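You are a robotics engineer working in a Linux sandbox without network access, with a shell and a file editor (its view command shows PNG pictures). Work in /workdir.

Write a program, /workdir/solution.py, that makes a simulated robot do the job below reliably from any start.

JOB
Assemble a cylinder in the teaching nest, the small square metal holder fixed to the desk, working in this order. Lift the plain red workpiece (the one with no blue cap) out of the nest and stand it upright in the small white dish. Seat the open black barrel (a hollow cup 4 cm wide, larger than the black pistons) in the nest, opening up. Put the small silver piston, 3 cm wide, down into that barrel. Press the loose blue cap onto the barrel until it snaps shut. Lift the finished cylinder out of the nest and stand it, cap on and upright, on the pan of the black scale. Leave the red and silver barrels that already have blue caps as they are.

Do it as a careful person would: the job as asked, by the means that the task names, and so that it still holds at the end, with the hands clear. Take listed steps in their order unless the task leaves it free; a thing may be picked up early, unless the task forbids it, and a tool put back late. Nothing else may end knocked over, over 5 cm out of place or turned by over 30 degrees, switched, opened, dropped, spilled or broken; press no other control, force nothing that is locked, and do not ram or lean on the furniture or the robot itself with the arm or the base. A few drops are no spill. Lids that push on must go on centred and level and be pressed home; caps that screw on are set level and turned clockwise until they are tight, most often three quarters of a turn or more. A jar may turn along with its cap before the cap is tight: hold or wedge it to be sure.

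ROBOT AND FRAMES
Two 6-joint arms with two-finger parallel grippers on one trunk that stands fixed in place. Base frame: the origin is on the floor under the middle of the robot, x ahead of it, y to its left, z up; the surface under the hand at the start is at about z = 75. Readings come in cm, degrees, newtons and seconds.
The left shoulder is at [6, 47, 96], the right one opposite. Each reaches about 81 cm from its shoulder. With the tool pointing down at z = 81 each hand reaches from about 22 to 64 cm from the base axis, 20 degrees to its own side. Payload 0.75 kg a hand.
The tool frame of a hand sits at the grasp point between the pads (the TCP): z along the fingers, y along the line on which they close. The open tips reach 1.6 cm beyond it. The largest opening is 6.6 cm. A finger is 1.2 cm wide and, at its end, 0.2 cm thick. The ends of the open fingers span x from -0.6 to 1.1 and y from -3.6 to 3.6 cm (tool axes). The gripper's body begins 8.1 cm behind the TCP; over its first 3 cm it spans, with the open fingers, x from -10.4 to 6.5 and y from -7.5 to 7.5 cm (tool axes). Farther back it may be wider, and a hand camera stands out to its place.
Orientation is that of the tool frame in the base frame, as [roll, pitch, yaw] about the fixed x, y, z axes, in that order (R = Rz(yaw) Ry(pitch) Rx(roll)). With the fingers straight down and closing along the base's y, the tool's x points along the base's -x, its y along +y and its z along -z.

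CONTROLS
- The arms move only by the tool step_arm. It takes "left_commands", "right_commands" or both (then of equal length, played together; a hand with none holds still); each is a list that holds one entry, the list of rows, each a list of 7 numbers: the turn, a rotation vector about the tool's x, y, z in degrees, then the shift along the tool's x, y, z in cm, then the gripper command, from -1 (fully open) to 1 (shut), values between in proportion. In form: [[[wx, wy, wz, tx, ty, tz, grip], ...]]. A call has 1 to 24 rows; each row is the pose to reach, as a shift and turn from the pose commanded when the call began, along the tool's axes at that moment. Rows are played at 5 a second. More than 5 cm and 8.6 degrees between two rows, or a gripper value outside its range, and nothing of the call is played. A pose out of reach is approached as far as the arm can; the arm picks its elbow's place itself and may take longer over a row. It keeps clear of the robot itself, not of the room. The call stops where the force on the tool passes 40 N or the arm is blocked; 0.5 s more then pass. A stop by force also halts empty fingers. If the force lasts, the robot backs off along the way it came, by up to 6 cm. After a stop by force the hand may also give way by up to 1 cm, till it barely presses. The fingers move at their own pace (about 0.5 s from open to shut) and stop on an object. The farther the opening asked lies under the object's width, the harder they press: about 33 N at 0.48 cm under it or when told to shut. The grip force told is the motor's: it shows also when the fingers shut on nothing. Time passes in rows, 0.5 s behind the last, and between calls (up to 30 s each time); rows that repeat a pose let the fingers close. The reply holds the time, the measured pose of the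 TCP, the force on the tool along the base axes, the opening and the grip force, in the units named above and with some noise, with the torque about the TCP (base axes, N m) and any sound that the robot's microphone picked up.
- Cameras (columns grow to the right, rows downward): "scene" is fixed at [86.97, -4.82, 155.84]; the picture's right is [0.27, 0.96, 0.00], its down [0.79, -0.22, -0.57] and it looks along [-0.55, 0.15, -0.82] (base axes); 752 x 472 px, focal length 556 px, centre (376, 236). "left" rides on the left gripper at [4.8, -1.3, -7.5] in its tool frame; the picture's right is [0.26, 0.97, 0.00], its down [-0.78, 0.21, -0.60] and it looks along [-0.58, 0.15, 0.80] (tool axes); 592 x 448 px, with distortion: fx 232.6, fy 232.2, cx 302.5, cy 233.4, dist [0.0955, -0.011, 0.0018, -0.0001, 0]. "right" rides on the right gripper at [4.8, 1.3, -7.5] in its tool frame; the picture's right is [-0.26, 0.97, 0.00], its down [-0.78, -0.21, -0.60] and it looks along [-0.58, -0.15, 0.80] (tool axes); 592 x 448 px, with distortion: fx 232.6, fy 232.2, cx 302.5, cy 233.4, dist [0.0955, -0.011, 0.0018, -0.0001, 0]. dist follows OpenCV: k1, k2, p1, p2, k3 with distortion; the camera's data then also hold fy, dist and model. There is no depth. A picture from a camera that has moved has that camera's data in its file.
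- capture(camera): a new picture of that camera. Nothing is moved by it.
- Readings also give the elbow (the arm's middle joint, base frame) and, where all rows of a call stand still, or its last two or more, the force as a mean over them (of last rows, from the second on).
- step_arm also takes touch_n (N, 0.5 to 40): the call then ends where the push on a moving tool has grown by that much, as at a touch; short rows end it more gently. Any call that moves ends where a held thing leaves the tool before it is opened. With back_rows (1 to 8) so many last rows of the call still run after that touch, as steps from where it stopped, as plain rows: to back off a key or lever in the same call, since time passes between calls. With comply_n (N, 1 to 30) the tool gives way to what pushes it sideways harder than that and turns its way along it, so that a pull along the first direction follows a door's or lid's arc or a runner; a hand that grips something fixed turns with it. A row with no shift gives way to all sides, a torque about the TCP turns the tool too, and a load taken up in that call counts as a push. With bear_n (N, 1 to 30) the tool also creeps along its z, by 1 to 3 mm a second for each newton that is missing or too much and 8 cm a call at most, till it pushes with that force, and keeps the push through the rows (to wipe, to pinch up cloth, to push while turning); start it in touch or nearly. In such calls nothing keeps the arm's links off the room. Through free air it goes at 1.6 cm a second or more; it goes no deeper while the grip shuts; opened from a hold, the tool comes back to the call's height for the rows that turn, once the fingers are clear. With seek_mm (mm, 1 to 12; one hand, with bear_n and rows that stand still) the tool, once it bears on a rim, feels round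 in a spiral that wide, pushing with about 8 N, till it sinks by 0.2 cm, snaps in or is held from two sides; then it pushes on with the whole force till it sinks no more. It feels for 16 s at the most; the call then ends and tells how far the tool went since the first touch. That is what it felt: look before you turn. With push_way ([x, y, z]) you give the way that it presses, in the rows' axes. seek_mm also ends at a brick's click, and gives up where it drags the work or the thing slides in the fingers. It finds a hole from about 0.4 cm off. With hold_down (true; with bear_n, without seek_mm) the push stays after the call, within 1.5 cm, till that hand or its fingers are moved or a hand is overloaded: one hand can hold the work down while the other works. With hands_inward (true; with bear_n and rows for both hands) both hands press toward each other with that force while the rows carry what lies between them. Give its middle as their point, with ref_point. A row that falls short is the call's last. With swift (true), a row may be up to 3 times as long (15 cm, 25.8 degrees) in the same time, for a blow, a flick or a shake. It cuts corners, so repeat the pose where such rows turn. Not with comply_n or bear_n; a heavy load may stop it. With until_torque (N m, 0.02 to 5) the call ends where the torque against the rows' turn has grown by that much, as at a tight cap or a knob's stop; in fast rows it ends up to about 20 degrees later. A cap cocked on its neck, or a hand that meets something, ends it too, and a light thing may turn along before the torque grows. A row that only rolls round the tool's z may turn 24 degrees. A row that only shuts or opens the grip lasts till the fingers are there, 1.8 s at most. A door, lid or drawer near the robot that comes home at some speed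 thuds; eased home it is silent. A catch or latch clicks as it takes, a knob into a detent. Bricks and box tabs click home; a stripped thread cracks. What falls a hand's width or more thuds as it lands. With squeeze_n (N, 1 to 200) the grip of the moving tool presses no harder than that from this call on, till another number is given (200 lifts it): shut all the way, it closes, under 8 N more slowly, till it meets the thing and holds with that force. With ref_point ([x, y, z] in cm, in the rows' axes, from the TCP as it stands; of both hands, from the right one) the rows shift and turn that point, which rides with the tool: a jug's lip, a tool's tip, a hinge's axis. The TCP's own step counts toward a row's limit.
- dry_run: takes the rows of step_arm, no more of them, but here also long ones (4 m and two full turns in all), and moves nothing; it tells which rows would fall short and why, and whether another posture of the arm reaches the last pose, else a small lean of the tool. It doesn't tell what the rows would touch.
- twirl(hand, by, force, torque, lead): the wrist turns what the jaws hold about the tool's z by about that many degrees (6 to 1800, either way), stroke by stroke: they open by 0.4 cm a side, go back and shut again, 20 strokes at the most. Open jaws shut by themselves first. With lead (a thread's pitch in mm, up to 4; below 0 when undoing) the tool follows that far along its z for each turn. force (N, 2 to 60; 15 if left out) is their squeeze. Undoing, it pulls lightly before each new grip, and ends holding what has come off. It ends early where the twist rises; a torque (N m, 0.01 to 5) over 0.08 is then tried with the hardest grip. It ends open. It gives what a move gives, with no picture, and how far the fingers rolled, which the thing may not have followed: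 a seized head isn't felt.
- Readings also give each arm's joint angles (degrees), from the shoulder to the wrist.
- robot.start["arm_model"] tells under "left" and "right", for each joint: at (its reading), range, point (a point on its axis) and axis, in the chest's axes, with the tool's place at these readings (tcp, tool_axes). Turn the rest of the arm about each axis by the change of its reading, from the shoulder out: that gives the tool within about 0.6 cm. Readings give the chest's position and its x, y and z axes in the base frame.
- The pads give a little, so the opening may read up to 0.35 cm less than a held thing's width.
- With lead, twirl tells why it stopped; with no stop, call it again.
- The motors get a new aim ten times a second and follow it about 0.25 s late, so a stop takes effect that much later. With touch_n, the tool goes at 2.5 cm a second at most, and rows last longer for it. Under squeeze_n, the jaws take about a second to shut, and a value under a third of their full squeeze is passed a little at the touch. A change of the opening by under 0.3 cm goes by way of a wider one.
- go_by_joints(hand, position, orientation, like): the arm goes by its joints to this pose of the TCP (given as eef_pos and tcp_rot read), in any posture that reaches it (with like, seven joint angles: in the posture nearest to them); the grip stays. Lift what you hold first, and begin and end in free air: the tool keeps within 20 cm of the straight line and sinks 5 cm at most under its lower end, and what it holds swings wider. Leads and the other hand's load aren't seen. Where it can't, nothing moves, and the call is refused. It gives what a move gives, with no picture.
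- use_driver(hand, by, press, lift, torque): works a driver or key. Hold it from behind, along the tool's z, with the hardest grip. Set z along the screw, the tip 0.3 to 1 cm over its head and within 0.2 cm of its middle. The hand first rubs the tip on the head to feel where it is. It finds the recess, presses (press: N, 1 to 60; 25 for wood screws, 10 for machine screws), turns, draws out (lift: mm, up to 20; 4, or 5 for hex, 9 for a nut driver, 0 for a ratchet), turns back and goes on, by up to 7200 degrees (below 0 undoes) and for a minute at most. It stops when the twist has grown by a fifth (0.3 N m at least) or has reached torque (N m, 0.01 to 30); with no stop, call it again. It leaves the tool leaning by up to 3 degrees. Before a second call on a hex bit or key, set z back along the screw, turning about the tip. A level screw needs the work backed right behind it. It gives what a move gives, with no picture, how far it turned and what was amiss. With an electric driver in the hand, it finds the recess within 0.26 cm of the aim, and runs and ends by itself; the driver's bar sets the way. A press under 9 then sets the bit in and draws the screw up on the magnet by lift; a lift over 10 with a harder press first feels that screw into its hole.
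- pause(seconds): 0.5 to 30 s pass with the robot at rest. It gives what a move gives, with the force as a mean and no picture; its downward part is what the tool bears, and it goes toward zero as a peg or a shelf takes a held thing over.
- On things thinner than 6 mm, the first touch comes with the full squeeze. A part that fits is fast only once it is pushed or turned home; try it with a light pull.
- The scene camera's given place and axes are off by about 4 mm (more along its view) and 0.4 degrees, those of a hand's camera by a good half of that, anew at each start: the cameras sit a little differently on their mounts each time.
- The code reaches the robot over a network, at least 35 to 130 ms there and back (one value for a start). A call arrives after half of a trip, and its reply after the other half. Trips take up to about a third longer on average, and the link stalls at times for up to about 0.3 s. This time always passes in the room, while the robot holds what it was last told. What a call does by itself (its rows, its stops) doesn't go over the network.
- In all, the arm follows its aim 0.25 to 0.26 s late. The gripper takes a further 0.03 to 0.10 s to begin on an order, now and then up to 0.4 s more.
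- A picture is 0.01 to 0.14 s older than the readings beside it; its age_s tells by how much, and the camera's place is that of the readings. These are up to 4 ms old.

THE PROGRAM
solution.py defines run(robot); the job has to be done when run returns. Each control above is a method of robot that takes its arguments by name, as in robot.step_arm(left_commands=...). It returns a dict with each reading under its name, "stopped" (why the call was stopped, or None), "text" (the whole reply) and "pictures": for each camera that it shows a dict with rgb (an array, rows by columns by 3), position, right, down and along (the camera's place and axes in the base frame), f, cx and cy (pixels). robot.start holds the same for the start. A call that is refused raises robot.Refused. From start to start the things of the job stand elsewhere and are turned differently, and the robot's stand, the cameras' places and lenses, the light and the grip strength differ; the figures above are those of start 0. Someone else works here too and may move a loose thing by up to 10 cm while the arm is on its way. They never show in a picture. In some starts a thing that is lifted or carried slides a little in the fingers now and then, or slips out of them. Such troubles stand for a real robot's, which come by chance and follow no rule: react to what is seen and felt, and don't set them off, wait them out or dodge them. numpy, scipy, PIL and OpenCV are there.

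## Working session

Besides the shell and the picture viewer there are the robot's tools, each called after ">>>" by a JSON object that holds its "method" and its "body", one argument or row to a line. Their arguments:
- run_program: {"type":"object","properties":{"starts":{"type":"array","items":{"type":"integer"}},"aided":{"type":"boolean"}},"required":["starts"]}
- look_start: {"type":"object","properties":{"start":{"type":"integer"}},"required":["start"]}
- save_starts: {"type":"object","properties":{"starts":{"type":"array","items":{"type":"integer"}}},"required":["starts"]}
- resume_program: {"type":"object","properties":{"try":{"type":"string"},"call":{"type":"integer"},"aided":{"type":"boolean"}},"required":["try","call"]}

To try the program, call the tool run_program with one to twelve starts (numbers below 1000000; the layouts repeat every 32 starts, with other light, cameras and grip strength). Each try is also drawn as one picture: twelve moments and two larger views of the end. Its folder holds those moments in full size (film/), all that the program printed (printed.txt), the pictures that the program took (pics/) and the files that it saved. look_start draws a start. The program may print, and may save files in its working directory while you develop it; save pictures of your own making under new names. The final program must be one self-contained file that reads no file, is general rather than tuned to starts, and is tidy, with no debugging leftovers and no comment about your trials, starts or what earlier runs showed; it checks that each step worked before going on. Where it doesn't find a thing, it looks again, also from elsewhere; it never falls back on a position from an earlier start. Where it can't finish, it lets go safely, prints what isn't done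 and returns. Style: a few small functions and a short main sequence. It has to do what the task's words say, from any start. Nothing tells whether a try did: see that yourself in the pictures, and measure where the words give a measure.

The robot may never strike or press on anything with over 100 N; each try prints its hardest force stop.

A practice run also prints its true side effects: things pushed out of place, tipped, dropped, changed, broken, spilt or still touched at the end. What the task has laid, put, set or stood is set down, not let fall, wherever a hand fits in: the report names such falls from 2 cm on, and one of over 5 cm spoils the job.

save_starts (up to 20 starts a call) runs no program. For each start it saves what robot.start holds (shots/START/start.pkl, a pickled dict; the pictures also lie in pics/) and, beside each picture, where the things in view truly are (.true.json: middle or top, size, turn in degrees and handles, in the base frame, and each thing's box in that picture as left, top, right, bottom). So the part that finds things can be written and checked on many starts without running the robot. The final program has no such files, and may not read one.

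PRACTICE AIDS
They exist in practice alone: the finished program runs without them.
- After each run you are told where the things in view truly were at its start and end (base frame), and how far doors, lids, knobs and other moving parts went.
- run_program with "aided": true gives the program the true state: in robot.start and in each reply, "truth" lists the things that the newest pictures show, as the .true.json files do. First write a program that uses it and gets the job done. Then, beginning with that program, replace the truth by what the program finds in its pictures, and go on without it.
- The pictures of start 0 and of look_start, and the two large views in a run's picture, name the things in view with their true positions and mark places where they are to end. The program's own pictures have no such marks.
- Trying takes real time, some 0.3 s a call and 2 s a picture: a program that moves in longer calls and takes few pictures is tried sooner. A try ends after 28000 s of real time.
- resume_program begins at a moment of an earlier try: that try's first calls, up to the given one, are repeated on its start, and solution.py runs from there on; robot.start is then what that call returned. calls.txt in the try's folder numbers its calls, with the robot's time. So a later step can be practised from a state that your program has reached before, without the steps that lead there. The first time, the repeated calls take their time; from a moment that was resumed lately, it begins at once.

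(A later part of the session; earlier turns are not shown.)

```bash
cd /workdir && cat dev/c6_job.py dev/hook.py dev/z_end.py dev/build.sh; cat tmp/sub.py tmp/n.sh tmp/t.py tmp/h1.py
```

```text
# ---------------------------------------------------------------- planning

def obstacles(view, middle, nest):
    """Points that fill what stands around the middle, judged by colour."""
    points, rgb, shown = plan_view(view, DESK + 1.3, middle, 14, 0.5)
    tops = 1.8 * shown * (colour_map(rgb, "silver") < 0.5)
    points, rgb, shown = plan_view(view, DESK + 3.3, middle, 14, 0.5)
    tops[shown * colour_map(rgb, "blue") > 0.5] = 3.3
    tops[points[..., 0] < 18.5] = 8.3                   # the robot's platform
    distance = np.linalg.norm((points - nest)[..., :2], axis=-1)
    tops[distance < 4.2], tops[distance < 2.6] = 5.0, 7.1
    return np.vstack([points[tops > z] + (z - 3.3) * UP for z in np.arange(0.3, 8.3, 0.5)])


def hand_points(gap):
    """Points (tool frame) that fill the fingers, the camera and the rails."""
    space = grid(np.arange(-2.2, 2.5, 0.6), np.arange(-6.6, 6.7, 0.6), np.arange(1.5, -5, -0.8)).reshape(-1, 3)
    camera = grid(np.arange(3.5, 6.6), np.arange(-3, 3.1), [-7.5, -9, -11]).reshape(-1, 3)
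    rails = grid([-3.5, -0.5, 2.5], [-7.5, -6, 6, 7.5], [-8.1]).reshape(-1, 3)
    return np.vstack([space[in_fingers(space, gap, 0.1)], camera, rails])


def best_turn(hand, part, foot, around, lean):
    """The easiest way to turn the hand for gripping the part on the point foot: cost, tool axes."""
    way, options = foot - hand.shoulder, [(np.inf, None)]
    points, tree = hand_points(part.width + 1.6), cKDTree(around)
    for aside in range(-75, 76, 15):
        tool = grasp(part, foot, leaning(np.degrees(np.arctan2(way[1], way[0])) + aside, lean))
        stretch = np.linalg.norm(tool @ [0, 0, -20] + 3 * UP - hand.shoulder)
        with suppress(Trouble):
            if 20 < stretch < 58 and np.all(np.abs((q := hand.posture(tool)) - hand.limits.mean(0)) < np.ptp(hand.limits, 0) / 2 - 8):
                crowding = (1.3 - tree.query(tool @ points)[0]).clip(0)
                strains = max(0, stretch - 53) / 2, max(0, 32 - q[4]) / 7, aside / 50, lean / 30
                options.append((np.sum(np.square([*crowding, *strains])), tool.R))
    return min(options, key=lambda option: option[0])


def plan(hands, part, *stations):
    """The hand best suited to take the part from one station (foot, obstacles) to another, and its tool axes at each."""
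    options = [(hand, [best_turn(hand, part, *station, lean - tilt) for station, tilt in zip(stations, (0, part.tilt))])
               for hand in hands for lean in range(4, 60, 6)]
    hand, turns = min(options, key=lambda option: sum(cost for cost, R in option[1]))
    if any(R is None for cost, R in turns):
        raise Trouble(f"the {part.name} is out of reach")
    note("plan", part.name, hand.name, [(round(float(c), 1), round(angle(R[:, 2], -UP)), hand.posture(grasp(part, s[0], R)).round().tolist()) for (c, R), s in zip(turns, stations)])
    return hand, *[R for cost, R in turns]


# ---------------------------------------------------------------- the job

NOTHING = np.zeros((0, 3))


def likelihood(view, thing, pose, score):
    """How sure it is that a spotted thing is there, and how it ranks among others like it."""
    def share(model, start):
        return fit(view, model.outline, start, [1, 1, 0.5], [2, 2, 5], (2.5, 1.5, 1.5))[1]

    own = share(thing, pose)
    if thing is CAP:        # the loose one, rather than one that sits on a barrel
        ray = view.pose.p - pose.p - 1.1 * UP
        return score ** 2 * own, own - share(CYLINDER, pose + 2.2 * (ray / ray[2] - UP))
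    if thing is CYLINDER and pose.p[2] < DESK + 3:      # the black one, not the red or the silver one
        eye = view.pose.p - pose.p
        wall = circle(2.0, 1.2, np.arctan2(eye[1], eye[0]) + np.linspace(-0.8, 0.8, 9))[:, :3]
        own *= colour_map(sample(view.rgb, view.project(pose @ wall)), "black").mean()
    return score ** 2 * own, score ** 2 * own


class Job:
    """The two hands and what is known about the desk."""

    def __init__(self, robot):
        self.robot, self.hands = robot, [Hand(robot, "left"), Hand(robot, "right")]
        self.nest = None        # middle of the nest's floor
        self.refuted = []       # things and places where a close look did not find them
        self.delivery = None    # the hand that last carried the part, the base thing's pose, the tool's axes there

    def clear_for(self, user=None):
        for hand in self.hands:
            if hand is not user:
                hand.park()

    def views(self):
        """Fresh views of the desk: from the scene camera, then from the hands at several places."""
        eye = np.array(self.robot.start["pictures"]["scene"]["position"])
        for stance in sorted((0, 1), key=lambda s: 0.05 * s + sum(hand.hides(s, eye) for hand in self.hands)):
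            for hand in self.hands:
                hand.park(stance)
            yield View(self.robot.capture(camera="scene")["pictures"]["scene"])
        for inward, distance in ((50, 46), (20, 46), (55, 30), (20, 32)):
            for hand in self.hands:
                self.clear_for(hand)
                R = leaning(-inward * np.sign(hand.shoulder[1]), 5)
                hand.travel(Pose(hand.shoulder + distance * ahead(R), R))
                yield hand.look()

    def sightings(self, view, thing):
        """Where the view shows the thing, in the nest or else on the desk, the likeliest first."""
        if self.nest is None:
            areas = [(np.array([48, -2, DESK + NEST.seat[2]]), 40)]
        else:
            areas = [(self.nest + 2.3 * (thing in (PISTON, CAP)) * UP, 2.5), (np.array([48, -2, DESK + 0.2]), 40)]
        for middle, reach in areas[-2 if isinstance(thing, Part) else -1:]:
            places = [(*likelihood(view, thing, pose, score), pose) for score, pose in spot(view, thing, middle[2:], middle, reach, 6)
                      if not any(other is thing and np.linalg.norm(p - pose.p) < 2 for other, p in self.refuted)]
            note("sight", thing.name, [(round(float(a), 2), round(float(b), 2), p.p.round(1).tolist()) for a, b, p in places if a > 0.15])
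            yield from (pose for sure, rank, pose in sorted(places, key=lambda place: -place[1]) if sure > 0.22)

    def find(self, thing):
        """The thing's pose and the obstacles around it."""
        for view in self.views():
            for pose in self.sightings(view, thing):
                if pose.p[2] > DESK + 3:
                    return pose, NOTHING
                return pose, obstacles(view.cover(thing, pose) if isinstance(thing, Part) else view, pose.p, self.nest)
        self.refuted = []
        raise Trouble(f"the {thing.name} is not to be seen")

    def site(self, base):
        """The pose of what a part is put on, and the obstacles around it."""
        if self.nest is None:
            self.nest = self.find(WORKPIECE)[0].p
        if base in (NEST, BARREL):
            return Pose(self.nest - (base is NEST) * NEST.seat[2] * UP), NOTHING
        return self.find(base)

    def carry(self, part, base, place):
        """One try at taking the part to the base thing."""
        (site, around), (source, near) = self.site(base), self.find(part)
        hand, taking, giving = plan(self.hands, part, (source.p, near), (site @ base.seat, around))
        self.clear_for(hand)
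        try:
            hand.pick(part, source, taking)
            self.delivery = hand, site, giving
            site = hand.bring(base, site, giving)
            self.delivery = hand, site, giving
            place(hand, site @ base.seat, giving)
        finally:
            hand.put_back()

    def confirm(self, part, base):
        """Raise Trouble unless the part is seen where its step puts it."""
        hand, site, R = self.delivery
        self.clear_for(hand)
        if part is PISTON:
            barrel = hand.inspect(BARREL, site.p, R)
            view = hand.look()
            inside = barrel @ np.vstack([circle(radius, 1.0)[:, :3] for radius in (0.4, 0.7, 1.0)])
            light = np.percentile(sample(view.rgb, view.project(inside)).mean(1), 60)
            note("piston light", light)
            if light < 0.2:
                raise Trouble("the piston is not in the barrel")
        elif part is CAP:
            if "snap" not in hand.heard:
                raise Trouble("the cap has not snapped shut")
            hand.inspect(CYLINDER, site.p, R)
        else:
            pose = hand.inspect(part, site @ base.seat, R)
            if base is NEST:
                self.nest = pose.p * [1, 1, 0] + self.nest[2] * UP
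            else:
                site, share = base.locate(hand.look().cover(part, pose), site, 4.0)
                note("base", base.name, share, pose.p - site @ base.seat)
                if share < 0.8 * base.clarity or np.linalg.norm(pose.p - site @ base.seat) > 2:
                    raise Trouble(f"the {part.name} does not stand on the {base.name}")

    def attempt(self, action, *arguments):
        """Whether the action went through."""
        try:
            action(*arguments)
            return True
        except (Trouble, self.robot.Refused) as trouble:
            print(f"Setback: {trouble}")
            note("TROUBLE", trouble)
            if isinstance(trouble, Missing) and action == self.carry:
                self.refuted.append((trouble.thing, trouble.pose.p))
            return False

    def put(self, part, base, place):
        """Take the part to the base thing till it is seen to be there. Returns whether it is."""
        self.delivery = None
        for _ in range(6):
            self.attempt(self.carry, part, base, place)
            if self.delivery and self.attempt(self.confirm, part, base):
                return True
        return False


STEPS = [("stand the red workpiece in the dish", WORKPIECE, DISH, Hand.set_down),
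         ("seat the barrel in the nest", BARREL, NEST, Hand.set_down),
         ("put the piston into the barrel", PISTON, BARREL, Hand.insert),
         ("press the cap onto the barrel", CAP, BARREL, Hand.press_on),
         ("stand the cylinder on the scale", CYLINDER, SCALE, Hand.set_down)]


def run(robot):
    job = Job(robot)
    for number, (task, *step) in enumerate(STEPS):
        if not job.put(*step):
            print("Not done:", "; ".join(task for task, *_ in STEPS[number:]))
            break
    else:
        print("The cylinder is assembled and stands on the scale.")
    job.clear_for()


# ---------------- dev hooks
import pickle as _pk, time as _t
LOG = []
class Spy:
    def __init__(s, robot):
        s._r = robot; s.start = robot.start; s.Refused = robot.Refused; s.truth = robot.start.get("truth")
        if "RESUME" in globals():
            import glob
            old = _pk.load(open(glob.glob(f"/workdir/runs/{RESUME[0]}*/log.pkl")[0], "rb"))
            s.old = old; s.start = dict(old[0]["r"]); s.now = robot.pause(seconds=0.5)
        LOG.append(dict(call="start", kw={}, r=dict(s.start)))
    def __getattr__(s, name):
        f = getattr(s._r, name)
        def g(**kw):
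            if JOBS: LOG[-1]["state"] = snapshot(JOBS[-1])
            r = f(**kw)
            if "truth" in r: s.truth = r["truth"]
            LOG.append(dict(call=name, kw=kw, r=dict(r)))
            return r
        return g
    def true(s, name, key="centre"):
        return [t for t in s.truth if t["name"] == name and key in t]
JOBS = []
_init = Job.__init__
def _job(self, robot): _init(self, robot); JOBS.append(self)
Job.__init__ = _job
_PARTS = dict(WORKPIECE=WORKPIECE, BARREL=BARREL, PISTON=PISTON, CAP=CAP, CYLINDER=CYLINDER)
def snapshot(job):
    pk = lambda p: p and (p.p, p.R)
    return dict(nest=job.nest, hands=[dict(eye=pk(h.eye), skew=pk(h.skew), held=pk(h.held), source=h.source, opening=h.opening, calibrated=h.calibrated,
                part=next((k for k, v in _PARTS.items() if v is h.part), None)) for h in job.hands])
def restored(robot, index):
    job = Job(robot); st = robot.old[index]["state"]; job.nest = st["nest"]
    for h, d in zip(job.hands, st["hands"]):
        h.eye, h.skew, h.held = [d[k] and Pose(*d[k]) for k in ("eye", "skew", "held")]
        h.source, h.opening, h.calibrated, h.part = d["source"], d["opening"], d["calibrated"], _PARTS.get(d["part"])
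        h.read(robot.now)
    return job
def note(*a):
    NOTES.write(f"[{len(LOG) - 1}] " + " ".join(str(np.round(x, 2)) if isinstance(x, (np.ndarray, float, np.floating)) else str(x) for x in a) + "\n"); NOTES.flush()
def dev(main):
    def run(robot):
        global NOTES
        NOTES = open("notes.txt", "w")
        np.set_printoptions(suppress=True, linewidth=200)
        try: main(Spy(robot))
        finally: _pk.dump(LOG, open("log.pkl", "wb"))
    return run
run = dev(run)
#!/bin/bash
cd /workdir; cat dev/c[0-9]_*.py dev/hook.py "$@" > solution.py; python3 -m py_compile solution.py
def sub(path, old, new):
    s = open(path).read(); assert s.count(old) == 1, (path, old, s.count(old)); open(path, 'w').write(s.replace(old, new))
def between(path, a, b, new):
    s = open(path).read(); i = s.index(a); j = s.index(b, i) if b else len(s); open(path, 'w').write(s[:i] + new + s[j:])
G, A, V, T, H, J = ['/workdir/dev/' + n for n in 'c1_geom.py c2_arm.py c3_view.py c4_things.py c5_hand.py c6_job.py'.split()]
#!/bin/bash
# n.sh RUN_start a b : notes between calls
cat /workdir/runs/$1*/notes.txt | grep -v "steer\|sink\|\[\]$" | sed 's/  */ /g; s/\[ /[/g' | cut -c1-${4:-150} | awk -F'[][]' -v a=$2 -v b=$3 '$2>=a && $2<=b'
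import pickle,sys,glob,numpy as np
L=pickle.load(open(glob.glob(f'/workdir/runs/{sys.argv[1]}*/log.pkl')[0],'rb'))
names=dict(w='red workpiece',b='black cylinder barrel',p='silver piston',c='blue barrel cap',d='white weighing dish')
for i in range(int(sys.argv[2]),int(sys.argv[3])+1):
    e=L[i]; r=e['r']; T=r.get('truth',[]); h='left' if 'left_commands' in e['kw'] or e['kw'].get('hand')=='left' else 'right'
    if e['call']=='capture': print(i,'capture',e['kw']['camera']); continue
    print(i,e['call'][:4],h[0],len(e['kw'].get(h+'_commands',[[]])[0]),r.get('clock'),r.get(h+'_eef_pos'),r.get(h+'_finger_gap'),r.get('heard',''),(r.get('stopped') or '')[:14],*[f"{k}{t['centre']}/{t['tilt']}" for k in sys.argv[4] for t in T if t['name']==names[k] and 'centre' in t and not (k=='c' and t['centre'][2]==77.8 and t['turn']==-90)] if 0 else [f"{k}{t['centre']}/{t['tilt']}" for k in sys.argv[4] for t in T if t['name']==names[k] and 'centre' in t and not (k=='c' and t['centre'][2]==77.8)])
exec(open('dev/load.py').read())
L=log(sys.argv[1]); ims=[]
for i in map(int,sys.argv[2:]):
    pic=list(L[i]['r']['pictures'].values())[0]
    ims.append(cv2.resize(pic['rgb'][:,:,::-1],(444,336),interpolation=cv2.INTER_AREA)); cv2.putText(ims[-1],str(i),(5,20),0,.7,(0,0,255),2)
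sheet(ims,4)
```

```bash
cd /workdir && tmp/n.sh 023_start8 120 260 170; python3 tmp/t.py 023_start8 140 175 bc | cut -c1-200
```

```text
[122] right held [0.91 -0.02 2.14] [-0.47 0. -0.88] 0.97 3.89
[124] right held [0.91 -0.03 2.14] [-0.47 0.01 -0.88] 0.96 3.84
[124] right measure black barrel [48.5 -5.31 79.05] [-0.3 0.5] 0.72
[126] right held [0.91 -0.02 2.14] [-0.47 0.01 -0.88] 0.94 3.84
[126] right follow black barrel [48.46 -5.27 79.08] [0.55 1.04] 0.71 skew [-0.87 2.32 1.82]
[128] right held [0.91 -0.02 2.14] [-0.47 0.01 -0.88] 0.92 3.84
[128] right follow black barrel [48.45 -5.25 79.02] [0.32 0.6 ] 0.71 skew [-1. 1.87 1.86]
[134] slide [-0.12 -0.17 0.06] 
[135] slide [0.01 -0.07 0.06] 
[136] slide [0.27 0.19 0.14] 
[142] press 8 [-0.06 -0.03 -0.3 ] snap
[147] right measure finished cylinder [48.32 -5.2 79.21] [0.1 -0.9] 0.8
[147] inspect finished cylinder [-0.13 -0.09 0.17]
[149] sight scale [(0.85, 0.85, [57.2, 13.4, 75.2])]
[150] sight finished cylinder [(0.69, 0.69, [48.3, -5.9, 78.8])]
[150] plan finished cylinder left [(3.1, 40, [48.0, 53.0, 61.0, 24.0, 30.0, -36.0]), (2.2, 40, [26.0, 46.0, 79.0, 50.0, 31.0, -76.0])]
[153] left calibrate [0.2 -0. -0.22] 0.99
[153] left measure finished cylinder [48.74 -5.42 78.81] [3.86 1.35] 0.73
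[155] left follow finished cylinder [49.15 -5.4 78.92] [0.19 -0.02] 0.78 skew [-3.15 -0.31 2.6 ]
[157] left follow finished cylinder [49.19 -5.4 78.92] [-0.01 0.12] 0.82 skew [-3.27 -0.4 2.7 ]
[162] left follow finished cylinder [49.21 -5.36 78.91] [-0.06 0.3 ] 0.78 skew [-3.31 -0.29 2.73]
[162] grasp [-0.01 -0.06 0.01] [1.61 -0.06 2.63]
[165] TROUBLE the left arm was stopped: stopped in row 8 (left hand): the held thing left the tool; the commanded pose is now the measured one
[169] sight scale [(0.85, 0.85, [57.2, 13.4, 75.2])]
[170] sight finished cylinder [(0.69, 0.69, [46.1, -6.6, 78.8])]
[170] plan finished cylinder left [(2.3, 40, [48.0, 52.0, 63.0, 31.0, 32.0, -40.0]), (2.1, 40, [25.0, 47.0, 77.0, 50.0, 36.0, -74.0])]
[173] left measure finished cylinder [47.01 -5.88 79.04] [0.32 -0.79] 0.65
[175] left follow finished cylinder [47.01 -6.22 79.02] [0.09 0.62] 0.78 skew [-3.33 -0.83 2.79]
[177] left follow finished cylinder [47.02 -6.12 79.04] [-0.11 0.01] 0.78 skew [-3.58 -0.29 2.97]
[179] left follow finished cylinder [47. -6.08 79.03] [-0.05 0.04] 0.76 skew [-3.51 -0.25 2.9 ]
[180] grasp [-0.02 0.03 -0.14] [1.46 0.01 2.56]
[184] left held [1.42 0.01 2.62] [-0.63 -0. -0.77] 0.68 3.89
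[186] left held [1.39 0.01 2.66] [-0.63 -0. -0.78] 0.67 3.89
[186] left measure scale [57.77 13.19 74.99] [-0.78 0.38] 0.95
[188] left held [1.39 0.02 2.67] [-0.63 -0. -0.78] 0.63 3.89
[188] left follow scale [57.79 13.25 75.05] [-0.81 0.34] 0.97 skew [-3.48 -0.19 2.88]
[190] left held [1.37 0.03 2.7 ] [-0.63 -0. -0.78] 0.66 3.89
[190] left follow scale [57.69 13.08 75.16] [-0.87 0.61] 0.0 skew [-3.48 -0.19 2.88]
[191] left held [1.37 0.03 2.69] [-0.63 -0. -0.78] 0.65 3.89
[191] left measure scale [58.51 12. 74.67] [-1.45 1.23] 0.61
[198] set down [0.17 -0.42 0.93]
[201] TROUBLE the scale is not at [57.8 13.3 75.1]
[203] left measure finished cylinder [57.25 13.36 77. ] [0. 0.] 0
[205] left measure finished cylinder [57.25 13.36 77. ] [0. 0.] 0
[205] TROUBLE the finished cylinder is not at [57.2 13.4 77. ]
[213] sight scale [(0.94, 0.94, [56.5, 14.8, 75.2]), (0.41, 0.41, [61.6, 14.8, 75.2])]
[215] sight finished cylinder [(0.74, 0.74, [46.3, -7.0, 78.8])]
[215] plan finished cylinder left [(2.6, 40, [48.0, 53.0, 60.0, 30.0, 33.0, -39.0]), (2.1, 40, [24.0, 45.0, 81.0, 52.0, 35.0, -77.0])]
[218] left measure finished cylinder [47.23 -6.17 79.05] [0.12 -0.51] 0.66
[220] left follow finished cylinder [47.21 -6.42 78.97] [0.05 0.42] 0.79 skew [-3.41 -0.71 2.85]
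[223] left follow finished cylinder [47.21 -6.32 79.04] [-0.13 0.07] 0.79 skew [-3.58 -0.34 2.96]
[226] left follow finished cylinder [47.18 -6.33 79.03] [-0.1 0.13] 0.76 skew [-3.51 -0.22 2.9 ]
[226] grasp [-0.04 0.01 -0.07] [1.52 0.03 2.6 ]
[230] left held [1.5 -0.03 2.69] [-0.64 0.01 -0.77] 0.65 3.81
[232] left held [1.48 -0.03 2.71] [-0.63 0.01 -0.77] 0.66 3.81
[232] left measure scale [58.01 13.23 74.93] [-0.41 0.53] 1.0
[234] left held [1.48 -0.02 2.72] [-0.63 0.01 -0.77] 0.65 3.81
[234] left follow scale [57.97 13.23 74.96] [-0.47 0.63] 0.98 skew [-3.48 -0.06 2.87]
[236] left held [1.47 -0.02 2.73] [-0.63 0.01 -0.77] 0.66 3.81
[236] left follow scale [57.69 12.89 75.08] [-1.04 1.36] 0.95 skew [-3.48 -0.06 2.87]
[244] set down [0.13 0.3 -1.04]
[249] left measure finished cylinder [58.04 13.17 74.84] [-1.57 1.27] 0.49
[251] left measure finished cylinder [58.07 12.98 74.74] [-0.42 0.91] 0.71
[251] TROUBLE the finished cylinder is not at [57.7 12.9 76.9]
[259] sight scale [(0.94, 0.94, [56.5, 14.8, 75.2]), (0.37, 0.37, [61.6, 14.8, 75.2])]
140 step r 1 234.6 [48.42, -5.17, 83.74] 4.99   b[48.6, -6.0, 80.0]/0 c[48.6, -6.0, 81.7]/0
141 step r 3 235.8 [48.48, -5.16, 83.74] 3.79   b[48.6, -6.0, 80.1]/0 c[48.6, -5.9, 81.7]/0
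142 step r 5 237.4 [48.42, -5.2, 83.54] 3.79 snap  b[48.5, -6.0, 80.0]/0 c[48.5, -6.0, 81.5]/0
143 step r 1 238.2 [48.45, -5.19, 83.59] 3.79   b[48.5, -6.0, 80.0]/0 c[48.5, -6.0, 81.6]/0
144 step r 3 239.4 [48.44, -5.12, 83.58] 5.18   b[48.5, -6.0, 80.0]/0 c[48.5, -6.0, 81.6]/0
145 step r 10 242.1 [48.4, -5.17, 86.33] 5.18   b[48.5, -6.0, 80.0]/0 c[48.5, -6.0, 81.6]/0
146 step r 8 244.3 [46.92, -6.8, 86.21] 6.59   b[48.5, -6.0, 80.0]/0 c[48.5, -6.0, 81.6]/0
147 capture right
148 step r 24 250.0 [35.21, -33.92, 97.73] 6.59   b[48.5, -6.0, 80.0]/0 c[48.5, -6.0, 81.6]/0
149 capture scene
150 capture scene
151 step l 24 257.4 [47.2, -3.31, 86.4] 6.59   b[48.5, -6.0, 80.0]/0 c[48.5, -6.0, 81.6]/0
152 step l 2 258.4 [47.23, -3.35, 86.42] 6.59   b[48.5, -6.0, 80.0]/0 c[48.5, -6.0, 81.6]/0
153 capture left
154 step l 10 261.7 [49.07, -4.68, 84.78] 5.6   b[48.5, -6.0, 80.0]/0 c[48.5, -6.0, 81.6]/0
155 capture left
156 step l 6 263.6 [48.99, -5.02, 83.0] 5.6   b[48.5, -6.0, 80.0]/0 c[48.5, -6.0, 81.6]/0
157 capture left
158 step l 5 265.4 [49.03, -5.1, 82.17] 5.58   b[48.5, -6.0, 80.0]/0 c[48.5, -6.0, 81.6]/0
159 step l 5 267.0 [49.01, -5.1, 82.12] 5.58   b[48.5, -6.0, 80.0]/0 c[48.5, -6.0, 81.6]/0
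160 step l 5 268.6 [48.96, -5.1, 82.1] 5.6   b[48.5, -6.0, 80.0]/0 c[48.5, -6.0, 81.6]/0
161 step l 5 270.2 [48.92, -5.05, 82.03] 5.58   b[48.5, -6.0, 80.0]/0 c[48.5, -6.0, 81.6]/0
162 capture left
163 step l 1 271.2 [48.92, -5.03, 82.03] 5.58   b[48.5, -6.0, 80.0]/0 c[48.5, -6.0, 81.6]/0
164 step l 3 272.9 [49.01, -4.99, 82.1] 3.92 pop  b[48.6, -6.0, 80.1]/0 c[48.6, -6.0, 81.6]/0
165 step l 8 275.4 [49.07, -5.13, 85.42] 0.0  stopped in row b[46.3, -6.7, 80.0]/0 c[46.3, -6.7, 81.7]/0
166 go_b l 0 276.3 [49.02, -5.07, 85.36] 0.0   b[46.3, -6.7, 80.0]/0 c[46.3, -6.7, 81.7]/0
167 step l 24 281.7 [37.8, 31.05, 97.66] 6.59   b[46.3, -6.7, 80.0]/0 c[46.3, -6.7, 81.7]/0
168 step l 6 283.5 [35.35, 33.83, 97.88] 6.59   b[46.3, -6.7, 80.0]/0 c[46.3, -6.7, 81.7]/0
169 capture scene
170 capture scene
171 step l 24 291.1 [45.08, -4.3, 86.56] 6.59   b[46.3, -6.7, 80.0]/0 c[46.3, -6.7, 81.7]/0
172 step l 2 292.1 [45.11, -4.33, 86.55] 6.59   b[46.3, -6.7, 80.0]/0 c[46.3, -6.7, 81.7]/0
173 capture left
174 step l 10 295.1 [46.85, -5.41, 85.02] 5.6   b[46.3, -6.7, 80.0]/0 c[46.3, -6.7, 81.7]/0
175 capture left
```

```bash
cd /workdir && grep -h TROUBLE runs/023_*/notes.txt | grep -v "has not snapped" | cut -c1-140 | head -5; for d in runs/023_*; do echo $d; grep TROUBLE $d/notes.txt | cut -c1-130; done
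```

```text
[188] TROUBLE the left arm was stopped: stopped in row 16 (left hand): the held thing left the tool; the commanded pose is now the measured 
[193] TROUBLE the finished cylinder is not at [56.9 13.7 77. ]
[127] TROUBLE the loose blue cap is not at [45.7 -9.8 75.2]
[133] TROUBLE the loose blue cap is not at [ 45.7 -18.1  75.2]
[20] TROUBLE the right arm was stopped: stopped in row 13 (right hand): the held thing left the tool; the commanded pose is now the measured
runs/023_start1
[188] TROUBLE the left arm was stopped: stopped in row 16 (left hand): the held thing left the tool; the commanded pose is now the
[193] TROUBLE the finished cylinder is not at [56.9 13.7 77. ]
runs/023_start10
runs/023_start11
runs/023_start12
[127] TROUBLE the loose blue cap is not at [45.7 -9.8 75.2]
[133] TROUBLE the loose blue cap is not at [ 45.7 -18.1  75.2]
runs/023_start13
runs/023_start14
runs/023_start2
[20] TROUBLE the right arm was stopped: stopped in row 13 (right hand): the held thing left the tool; the commanded pose is now th
[25] TROUBLE the red workpiece is not at [27.9 11.  75.4]
[48] TROUBLE the left arm was stopped: stopped in row 8 (left hand): the held thing left the tool; the commanded pose is now the m
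[56] TROUBLE the red workpiece is not at [27.9 11.  75.4]
runs/023_start4
[44] TROUBLE the black barrel is not at [ 57.9 -11.1  74.9]
runs/023_start6
[74] TROUBLE the black barrel does not go down
[78] TROUBLE the black barrel is not at [53.4 -6.5 78.4]
[229] TROUBLE the finished cylinder does not stand on the scale
[238] TROUBLE the finished cylinder is not at [64.9  9.9 75.2]
[241] TROUBLE the finished cylinder does not stand on the scale
[260] TROUBLE the finished cylinder is not at [68.2 14.3 75.2]
[264] TROUBLE the finished cylinder does not stand on the scale
[295] TROUBLE the finished cylinder is not at [69.9 16.  75.2]
[299] TROUBLE the finished cylinder does not stand on the scale
[327] TROUBLE the finished cylinder is out of reach
[331] TROUBLE the finished cylinder does not stand on the scale
[359] TROUBLE the finished cylinder is out of reach
[363] TROUBLE the finished cylinder does not stand on the scale
runs/023_start7
[80] TROUBLE the silver piston is not at [60.  -3.5 75.2]
[112] TROUBLE the black barrel is not at [48.4 -1.4 78.8]
[115] TROUBLE the piston is not in the barrel
runs/023_start8
[165] TROUBLE the left arm was stopped: stopped in row 8 (left hand): the held thing left the tool; the commanded pose is now the 
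[201] TROUBLE the scale is not at [57.8 13.3 75.1]
[205] TROUBLE the finished cylinder is not at [57.2 13.4 77. ]
[251] TROUBLE the finished cylinder is not at [57.7 12.9 76.9]
[310] TROUBLE the finished cylinder is not at [57.3 13.4 76.8]
[365] TROUBLE the finished cylinder is not at [59.1 13.5 76.7]
[421] TROUBLE the finished cylinder is not at [59.1 13.9 76.6]
runs/023_start9
```

```bash
cd /workdir && cat > tmp/k1.py <<'E'
import pickle,glob,re,numpy as np
for d in sorted(glob.glob('/workdir/runs/02[23]_*')):
    L=pickle.load(open(d+'/log.pkl','rb'))
    hs=[(i,e['r'].get('heard')) for i,e in enumerate(L) if e['r'].get('heard')]
    print(d[-12:],hs)
    for l in open(d+'/notes.txt'):
        if 'plan finished' in l: print('    ',l.strip()[:130])
E
python3 tmp/k1.py; python3 - <<'E'
import pickle
L=pickle.load(open('/workdir/runs/023_start8/log.pkl','rb'))
print(L[164]['r']['text']); print(L[165]['r']['text'])
for t in L[164]['r']['truth']: print(t)
E
```

```text
s/022_start1 [(184, 'snap')]
s/022_start2 []
s/022_start3 [(211, 'snap')]
     [223] plan finished cylinder left [(3.1, 40, [47.0, 53.0, 61.0, 24.0, 30.0, -36.0]), (2.2, 40, [40.0, 46.0, 80.0, -50.0, 31.0, 76.
s/023_start1 [(158, 'snap')]
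     [168] plan finished cylinder left [(3.8, 40, [51.0, 54.0, 59.0, 0.0, 27.0, -0.0]), (2.2, 40, [25.0, 45.0, 81.0, 51.0, 31.0, -77.0]
     [198] plan finished cylinder left [(4.3, 34, [39.0, 57.0, 56.0, -5.0, 35.0, 3.0]), (1.4, 34, [37.0, 45.0, 77.0, -24.0, 31.0, 35.0]
/023_start10 [(143, 'snap')]
     [158] plan finished cylinder left [(3.5, 40, [52.0, 55.0, 56.0, 3.0, 31.0, -2.0]), (2.1, 40, [26.0, 46.0, 77.0, 45.0, 34.0, -71.0]
/023_start11 [(133, 'snap'), (158, 'pop'), (175, 'snap')]
     [147] plan finished cylinder left [(1.6, 34, [52.0, 48.0, 68.0, -21.0, 31.0, 33.0]), (1.6, 34, [38.0, 43.0, 82.0, -42.0, 32.0, 68.
/023_start12 [(171, 'snap'), (172, 'pop'), (173, 'snap'), (189, 'pop'), (203, 'snap')]
     [179] plan finished cylinder left [(0.6, 22, [52.0, 45.0, 69.0, -0.0, 44.0, -0.0]), (0.6, 22, [31.0, 35.0, 93.0, 12.0, 32.0, -27.0
/023_start13 [(145, 'snap')]
     [153] plan finished cylinder left [(1.4, 34, [48.0, 48.0, 68.0, -0.0, 30.0, -0.0]), (1.6, 34, [23.0, 45.0, 79.0, 37.0, 34.0, -63.0
/023_start14 [(151, 'snap')]
     [159] plan finished cylinder left [(5.8, 46, [52.0, 58.0, 55.0, -31.0, 27.0, 42.0]), (2.7, 46, [39.0, 51.0, 72.0, -58.0, 32.0, 82.
s/023_start2 [(224, 'snap')]
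     [232] plan finished cylinder left [(2.6, 34, [53.0, 52.0, 60.0, -5.0, 34.0, 4.0]), (1.6, 34, [42.0, 46.0, 76.0, -38.0, 37.0, 64.0]
s/023_start4 [(155, 'snap'), (174, 'pop')]
     [164] plan finished cylinder left [(1.0, 22, [44.0, 47.0, 67.0, 5.0, 43.0, -2.0]), (0.5, 22, [23.0, 42.0, 81.0, 6.0, 34.0, -4.0])]
s/023_start6 [(180, 'snap')]
     [194] plan finished cylinder left [(7.9, 46, [48.0, 60.0, 51.0, -0.0, 24.0, -0.0]), (2.7, 46, [23.0, 53.0, 68.0, 55.0, 33.0, -79.0
     [233] plan finished cylinder left [(6.1, 40, [29.0, 61.0, 54.0, 26.0, 27.0, -38.0]), (2.8, 40, [24.0, 54.0, 65.0, 44.0, 34.0, -69.
     [254] plan finished cylinder left [(11.6, 46, [32.0, 61.0, 57.0, -44.0, 22.0, 55.0]), (2.7, 46, [40.0, 53.0, 68.0, -61.0, 33.0, 83
     [289] plan finished cylinder left [(15.0, 52, [31.0, 61.0, 59.0, -67.0, 18.0, 78.0]), (3.4, 52, [41.0, 53.0, 72.0, -77.0, 33.0, 10
s/023_start7 [(189, 'snap')]
     [197] plan finished cylinder left [(1.8, 28, [49.0, 50.0, 62.0, 0.0, 40.0, -0.0]), (1.0, 28, [26.0, 42.0, 81.0, 16.0, 31.0, -30.0]
s/023_start8 [(142, 'snap'), (164, 'pop')]
     [150] plan finished cylinder left [(3.1, 40, [48.0, 53.0, 61.0, 24.0, 30.0, -36.0]), (2.2, 40, [26.0, 46.0, 79.0, 50.0, 31.0, -76.
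     [170] plan finished cylinder left [(2.3, 40, [48.0, 52.0, 63.0, 31.0, 32.0, -40.0]), (2.1, 40, [25.0, 47.0, 77.0, 50.0, 36.0, -74.
     [215] plan finished cylinder left [(2.6, 40, [48.0, 53.0, 60.0, 30.0, 33.0, -39.0]), (2.1, 40, [24.0, 45.0, 81.0, 52.0, 35.0, -77.
     [261] plan finished cylinder left [(2.8, 22, [32.0, 51.0, 66.0, 6.0, 42.0, -3.0]), (0.5, 22, [31.0, 46.0, 72.0, 6.0, 41.0, -3.0])]
     [313] plan finished cylinder left [(2.8, 28, [30.0, 48.0, 73.0, 20.0, 35.0, -31.0]), (2.1, 28, [30.0, 53.0, 60.0, 5.0, 40.0, -2.0]
     [368] plan finished cylinder left [(3.6, 34, [26.0, 52.0, 67.0, 36.0, 40.0, -60.0]), (1.7, 34, [34.0, 50.0, 68.0, -14.0, 29.0, 29.
s/023_start9 [(137, 'snap')]
     [154] plan finished cylinder left [(1.2, 22, [52.0, 48.0, 64.0, -0.0, 46.0, -0.0]), (0.5, 22, [32.0, 38.0, 87.0, -0.0, 33.0, -0.0]
clock: 272.9
left_eef_pos: [49.01, -4.99, 82.1]
left_tcp_rot: [-178.1, 38.9, 112.7]
left_ft_force: [0.4, 1.3, -0.2]
left_mean force: [-0.58, 1.13, -0.19]
left_wrist_torque: [-0.13, -0.02, 0.07]
left_finger_gap: 3.92
left_gripper_force: 28.1
left_joint angles: [46.0, 54.5, 0.0, 56.8, 26.5, 35.3, -39.2]
left_elbow: [25.4, 26.91, 108.61]
right_eef_pos: [35.11, -33.99, 97.89]
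right_tcp_rot: [-179.5, 2.2, -154.2]
right_ft_force: [3.6, 1.6, -2.0]
right_mean force: [4.16, 1.36, -1.97]
right_wrist_torque: [0.09, -0.14, 0.03]
right_finger_gap: 6.59
right_gripper_force: 0.0
right_joint angles: [24.4, -6.7, 0.0, 113.4, -0.5, 71.2, -1.3]
right_elbow: [8.2, -46.01, 126.51]
left joints allow a turn about the tool's z of: [130.0, -210.0]
chest position: [0.01, -0.0, 95.99]
chest axes: [[1.0, 0.0, 0.0], [0.0, 1.0, 0.0], [0.0, 0.0, 1.0]]
heard: pop
clock: 275.4
left_eef_pos: [49.07, -5.13, 85.42]
left_tcp_rot: [-178.4, 39.3, 112.4]
left_ft_force: [11.5, -12.1, 1.2]
left_wrist_torque: [0.35, 0.28, -0.16]
left_finger_gap: 0.0
left_gripper_force: 21.6
left_joint angles: [46.1, 51.8, 0.0, 55.7, 24.6, 38.4, -36.9]
left_elbow: [24.91, 27.41, 109.9]
right_eef_pos: [35.1, -33.97, 97.9]
right_tcp_rot: [-179.5, 2.2, -154.2]
right_ft_force: [2.6, 1.7, 1.6]
right_wrist_torque: [-0.08, 0.03, 0.01]
right_finger_gap: 6.59
right_gripper_force: 0.0
right_joint angles: [24.4, -6.7, 0.0, 113.4, -0.4, 71.2, -1.3]
right_elbow: [8.2, -46.01, 126.51]
left joints allow a turn about the tool's z of: [140.0, -210.0]
chest position: [0.01, -0.0, 95.99]
chest axes: [[1.0, 0.0, 0.0], [0.0, 1.0, 0.0], [0.0, 0.0, 1.0]]
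stopped in row 8 (left hand): the held thing left the tool; the commanded pose is now the measured one
{'name': 'red workpiece', 'centre': [40.3, 7.9, 76.6], 'size': [4.0, 4.0, 2.5], 'yaw': -76.0, 'tilt': 0, 'foot_top_z': [75.4, 77.9]}
{'name': 'white weighing dish', 'top': [40.1, 7.7, 75.2], 'size': [5.8, 5.8], 'yaw': 102.0}
{'name': 'black cylinder barrel', 'centre': [48.6, -6.0, 80.1], 'size': [4.0, 4.0, 2.5], 'yaw': 31.0, 'tilt': 0, 'foot_top_z': [78.8, 81.3]}
{'name': 'teaching nest on the desk', 'top': [48.5, -6.5, 78.8], 'size': [4.6, 4.6], 'yaw': -90.0}
{'name': 'black cylinder barrel', 'top': [48.6, -6.0, 79.2], 'size': [3.0, 3.0], 'yaw': 31.0}
{'name': 'parts scale pan', 'top': [58.8, 13.0, 76.8], 'size': [14.6, 14.0], 'yaw': -90.0}
{'name': 'blue barrel cap', 'centre': [48.6, -6.0, 81.6], 'size': [3.9, 3.9, 1.1], 'yaw': -77.0, 'tilt': 0, 'foot_top_z': [81.0, 82.1]}
{'name': 'marker pen', 'centre': [54.0, 0.0, 75.9], 'size': [13.5, 2.0, 1.8], 'yaw': -2.0, 'tilt': 0, 'foot_top_z': [75.0, 76.8]}
{'name': 'blue barrel cap', 'centre': [50.0, -16.0, 77.8], 'size': [3.9, 3.9, 1.1], 'yaw': -90.0, 'tilt': 0, 'foot_top_z': [77.2, 78.3]}
{'name': 'silver cylinder barrel', 'centre': [50.0, -16.0, 76.2], 'size': [4.0, 4.0, 2.5], 'yaw': -90.0, 'tilt': 0, 'foot_top_z': [75.0, 77.5]}
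{'name': 'parts scale tare button', 'centre': [48.4, 7.5, 76.9], 'handles': [[48.4, 7.5, 77.1]], 'moves': 'slides', 'axis': [0.0, 0.0, -1.0], 'now': -0.0, 'shut_open': [0.0, 0.2]}
{'name': 'yellow piston tray', 'centre': [62.0, -11.1, 75.8], 'size': [12.0, 11.0, 1.6], 'yaw': -90.0, 'tilt': 0, 'foot_top_z': [75.0, 76.6]}
{'name': 'white weighing dish', 'centre': [40.1, 7.7, 75.6], 'size': [7.0, 7.0, 1.2], 'yaw': 102.0, 'tilt': 0, 'foot_top_z': [75.0, 76.2]}
{'name': 'black piston', 'centre': [64.2, -8.6, 76.4], 'size': [3.0, 3.0, 2.0], 'yaw': -90.0, 'tilt': 0, 'foot_top_z': [75.4, 77.4]}
{'name': 'black piston', 'centre': [64.3, -13.6, 76.4], 'size': [3.0, 3.0, 2.0], 'yaw': -90.0, 'tilt': 0, 'foot_top_z': [75.4, 77.4]}
{'name': 'blue barrel cap', 'centre': [50.0, -24.0, 77.8], 'size': [3.9, 3.9, 1.1], 'yaw': -90.0, 'tilt': 0, 'foot_top_z': [77.2, 78.3]}
```

```bash
cd /workdir && python3 tmp/h1.py 023_start8 153 157 162 173 179 184 188 190 && cat runs/023_start8/printed.txt | tail -30; ls runs/023_start8 runs/023_start8/film
```

```text
Setback: the left arm was stopped: stopped in row 8 (left hand): the held thing left the tool; the commanded pose is now the measured one
Setback: the scale is not at [57.8 13.3 75.1]
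Setback: the finished cylinder is not at [57.2 13.4 77. ]
Setback: the finished cylinder is not at [57.7 12.9 76.9]
Setback: the finished cylinder is not at [57.3 13.4 76.8]
Setback: the finished cylinder is not at [59.1 13.5 76.7]
Setback: the finished cylinder is not at [59.1 13.9 76.6]
Not done: stand the cylinder on the scale
runs/023_start8:
calls.txt
film
film.png
log.pkl
notes.txt
pics
printed.txt
solution.py

runs/023_start8/film:
00_0s.png
01_41s.png
02_72s.png
03_126s.png
04_196s.png
05_252s.png
06_348s.png
07_435s.png
08_510s.png
09_582s.png
10_648s.png
11_750s.png
```

```bash
cd /workdir && for a in "11 154 178" "12 168 175" "12 185 205" "4 170 192"; do set -- $a; echo "== $1"; python3 tmp/t.py 023_start$1 $2 $3 bc | cut -c1-170; tmp/n.sh 023_start$1 $2 $3 | grep "grasp\|press\|held\|set down"; done
```

```text
== 11
154 capture left
155 step l 6 265.4 [48.79, -0.29, 81.88] 5.59   b[48.6, -1.2, 80.0]/0 c[48.6, -1.2, 81.6]/0
156 capture left
157 step l 1 266.4 [48.85, -0.22, 81.86] 5.59   b[48.6, -1.2, 80.0]/0 c[48.6, -1.2, 81.6]/0
158 step l 3 267.6 [48.82, -0.29, 81.9] 3.89 pop  b[48.7, -1.2, 80.1]/0 c[48.6, -1.2, 81.6]/0
159 step l 8 269.8 [48.73, -0.2, 84.79] 3.89   b[48.6, -1.1, 83.0]/0 c[48.6, -1.1, 84.5]/0
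160 capture left
161 step l 20 274.7 [58.17, 16.4, 84.88] 3.89   b[58.4, 15.6, 83.3]/1 c[58.3, 15.6, 84.8]/1
162 capture left
163 step l 12 279.0 [56.99, 18.89, 83.02] 3.89   b[57.2, 18.0, 81.4]/1 c[57.2, 18.0, 82.9]/1
164 capture left
165 step l 6 281.0 [56.97, 18.9, 81.7] 3.89   b[57.2, 18.0, 80.1]/1 c[57.1, 18.0, 81.6]/1
166 capture left
167 step l 5 282.9 [57.09, 18.73, 80.79] 3.89   b[57.3, 17.8, 79.1]/0 c[57.3, 17.9, 80.7]/0
168 step l 5 284.5 [57.39, 18.61, 81.0] 3.89   b[57.6, 17.7, 79.4]/1 c[57.5, 17.7, 80.9]/1
169 step l 5 286.1 [57.24, 18.69, 81.03] 3.89   b[57.4, 17.8, 79.4]/1 c[57.4, 17.8, 80.9]/1
170 step l 6 287.9 [57.16, 18.69, 80.57] 3.89   b[57.4, 17.8, 78.9]/1 c[57.3, 17.8, 80.4]/0
171 step l 6 289.7 [57.0, 18.75, 79.91] 3.89   b[57.2, 17.8, 78.3]/1 c[57.2, 17.9, 79.8]/0
172 step l 6 291.5 [57.02, 18.73, 79.73] 3.89   b[57.2, 17.8, 78.1]/1 c[57.2, 17.9, 79.6]/0
173 step l 6 293.3 [57.06, 18.7, 79.7] 3.89   b[57.2, 17.8, 78.1]/1 c[57.2, 17.8, 79.6]/0
174 step l 1 294.1 [57.13, 18.71, 79.71] 3.89   b[57.3, 17.8, 78.1]/0 c[57.3, 17.8, 79.6]/0
175 step l 3 296.2 [57.11, 18.77, 79.74] 5.2 snap  b[57.3, 17.8, 78.0]/0 c[57.3, 17.8, 79.5]/0
176 step l 10 298.8 [57.1, 18.81, 82.76] 5.2   b[57.3, 17.8, 78.0]/0 c[57.3, 17.8, 79.5]/0
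177 step l 10 302.3 [54.9, 19.06, 84.68] 6.6   b[57.3, 17.8, 78.0]/0 c[57.3, 17.8, 79.5]/0
178 capture left
[156] grasp [0.07 -0.1 -0.07] [1.47 0.04 2.64]
[160] left held [1.42 -0.01 2.62] [-0.55 0. -0.83] 0.84 3.89
[162] left held [1.42 -0.02 2.62] [-0.55 0.01 -0.83] 0.85 3.89
[164] left held [1.43 -0.01 2.62] [-0.55 0.01 -0.83] 0.85 3.89
[166] left held [1.42 -0.01 2.62] [-0.55 0. -0.83] 0.84 3.89
[173] set down [0.14 -0.25 0.14]
== 12
168 step r 5 309.2 [43.94, -1.05, 82.96] 4.98   b[43.7, -1.0, 80.0]/0 c[43.7, -1.0, 81.7]/0
169 step r 1 310.0 [43.99, -1.1, 82.95] 4.98   b[43.7, -1.0, 80.0]/0 c[43.7, -1.0, 81.7]/0
170 step r 3 311.1 [43.96, -1.08, 82.96] 3.78   b[43.7, -1.1, 80.1]/0 c[43.7, -1.1, 81.7]/0
171 step r 5 312.7 [43.92, -1.09, 82.84] 3.78 snap  b[43.7, -1.1, 80.0]/0 c[43.7, -1.1, 81.6]/0
172 step r 1 313.4 [43.92, -1.07, 82.85] 3.78 pop  b[43.7, -1.1, 80.0]/0 c[43.7, -1.1, 81.6]/0
173 step r 3 314.6 [43.9, -1.04, 82.88] 5.18 snap  b[43.7, -1.1, 80.0]/0 c[43.7, -1.1, 81.5]/0
174 step r 10 317.2 [43.87, -1.12, 85.72] 5.18   b[43.7, -1.1, 80.0]/0 c[43.7, -1.1, 81.5]/0
175 step r 8 319.4 [42.65, -2.46, 86.41] 6.58   b[43.7, -1.1, 80.0]/0 c[43.7, -1.1, 81.5]/0
[171] press 8 [-0.04 -0.01 -0.22] snap
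== 12
185 capture left
186 step l 6 342.6 [43.14, -2.02, 82.11] 5.6   b[43.7, -1.1, 80.0]/0 c[43.7, -1.1, 81.5]/0
187 capture left
188 step l 1 343.5 [43.14, -2.02, 82.12] 5.6   b[43.7, -1.1, 80.0]/0 c[43.7, -1.1, 81.5]/0
189 step l 3 344.7 [43.14, -2.02, 82.12] 3.92 pop  b[43.7, -1.1, 80.1]/0 c[43.7, -1.1, 81.6]/0
190 step l 8 346.8 [43.04, -1.98, 85.11] 3.92   b[43.5, -1.1, 83.0]/0 c[43.5, -1.1, 84.5]/0
191 capture left
192 step l 16 350.8 [51.35, 16.87, 85.24] 3.92   b[51.7, 17.5, 83.2]/2 c[51.7, 17.5, 84.7]/2
193 capture left
194 step l 6 354.0 [51.87, 17.72, 83.43] 3.92   b[52.3, 18.3, 81.4]/1 c[52.2, 18.3, 82.9]/1
195 capture left
196 step l 6 355.9 [51.82, 17.46, 82.19] 3.92   b[52.2, 18.1, 80.1]/1 c[52.2, 18.1, 81.6]/1
197 capture left
198 step l 5 357.7 [51.95, 17.29, 81.32] 3.92   b[52.3, 17.9, 79.3]/1 c[52.3, 17.9, 80.8]/1
199 step l 5 359.3 [52.0, 17.26, 81.39] 3.92   b[52.4, 17.9, 79.3]/1 c[52.4, 17.9, 80.8]/1
200 step l 6 361.1 [51.96, 17.32, 81.03] 3.92   b[52.3, 17.9, 79.0]/1 c[52.3, 17.9, 80.5]/1
201 step l 6 362.8 [51.85, 17.34, 80.38] 3.92   b[52.2, 18.0, 78.4]/1 c[52.2, 18.0, 79.9]/1
202 step l 6 364.6 [51.83, 17.36, 80.09] 3.92   b[52.2, 18.0, 78.1]/1 c[52.2, 18.0, 79.6]/1
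203 step l 6 366.3 [51.87, 17.33, 80.06] 3.92 snap  b[52.2, 17.9, 78.1]/1 c[52.2, 18.0, 79.6]/1
204 step l 1 367.1 [51.92, 17.3, 80.08] 3.92   b[52.2, 17.9, 78.1]/1 c[52.3, 17.9, 79.6]/1
205 step l 3 368.2 [51.95, 17.28, 80.1] 5.21   b[52.2, 17.9, 78.0]/0 c[52.3, 17.9, 79.5]/0
[187] grasp [-0.02 -0.01 0.06] [1.07 0.02 3.02]
[191] left held [1.07 0. 3.02] [-0.37 -0. -0.93] 0.85 3.92
[193] left held [1.06 -0.01 3.04] [-0.37 0. -0.93] 0.8 3.92
[195] left held [1.05 -0.01 3.05] [-0.37 0. -0.93] 0.75 3.92
[197] left held [1.06 -0. 3.04] [-0.37 0. -0.93] 0.73 3.92
[203] set down [0.17 -0.12 0.11]
== 4
170 capture left
171 step l 6 283.2 [48.38, 3.93, 82.6] 5.59   b[48.4, 3.9, 80.0]/0 c[48.4, 3.9, 81.6]/0
172 capture left
173 step l 1 284.1 [48.4, 3.93, 82.6] 5.59   b[48.4, 3.9, 80.0]/0 c[48.4, 3.9, 81.6]/0
174 step l 3 285.8 [48.41, 3.95, 82.61] 3.85 pop  b[48.4, 3.9, 80.1]/0 c[48.4, 4.0, 81.7]/1
175 step l 8 287.9 [48.47, 4.01, 85.34] 3.85   b[48.5, 4.0, 82.8]/0 c[48.5, 4.0, 84.4]/2
176 capture left
177 step l 16 291.9 [59.9, 22.39, 85.0] 3.85   b[59.9, 22.1, 82.6]/0 c[59.9, 22.1, 84.3]/1
178 capture left
179 step l 8 295.2 [58.77, 23.32, 83.57] 3.85   b[58.7, 22.9, 81.2]/1 c[58.7, 23.0, 82.8]/1
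180 capture left
181 step l 6 297.2 [58.75, 23.39, 82.2] 3.85   b[58.7, 23.0, 79.9]/1 c[58.7, 23.1, 81.5]/1
182 capture left
183 step l 5 298.9 [59.06, 23.24, 81.51] 3.85   b[59.0, 22.8, 79.1]/1 c[59.0, 22.9, 80.8]/0
184 step l 5 300.4 [59.12, 23.28, 81.63] 3.85   b[59.1, 22.9, 79.2]/1 c[59.0, 22.9, 80.9]/1
185 step l 6 302.2 [59.07, 23.25, 81.23] 3.85   b[59.0, 22.9, 78.9]/1 c[59.0, 22.9, 80.5]/1
186 step l 6 304.0 [58.97, 23.25, 80.7] 3.85   b[58.9, 22.9, 78.3]/1 c[58.9, 23.0, 80.0]/1
187 step l 6 305.9 [58.9, 23.28, 80.43] 3.85   b[58.8, 22.9, 78.1]/1 c[58.8, 23.0, 79.7]/1
188 step l 6 307.6 [58.99, 23.22, 80.39] 3.85   b[58.9, 22.9, 78.1]/1 c[58.9, 22.9, 79.7]/1
189 step l 1 308.4 [59.01, 23.22, 80.43] 3.85   b[58.9, 22.9, 78.1]/1 c[58.9, 22.9, 79.7]/1
190 step l 3 309.6 [59.02, 23.18, 80.47] 5.14   b[58.9, 22.8, 78.0]/0 c[58.9, 22.9, 79.7]/0
191 step l 10 312.1 [59.05, 23.2, 83.51] 5.14   b[58.9, 22.8, 78.0]/0 c[58.9, 22.9, 79.7]/0
192 step l 9 314.5 [56.86, 24.24, 85.25] 6.55   b[58.9, 22.8, 78.0]/0 c[58.9, 22.9, 79.7]/0
[172] grasp [0.02 -0.08 0.07] [1.14 0.04 2.99]
[176] left held [1.13 0. 2.84] [-0.38 0. -0.93] 0.71 3.85
[178] left held [1.15 0. 2.83] [-0.39 0. -0.92] 0.7 3.85
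[180] left held [1.15 -0.01 2.83] [-0.39 0. -0.92] 0.67 3.85
[182] left held [1.1 0.03 2.88] [-0.38 -0. -0.93] 0.67 3.85
[188] set down [0.24 -0.18 0.23]
```

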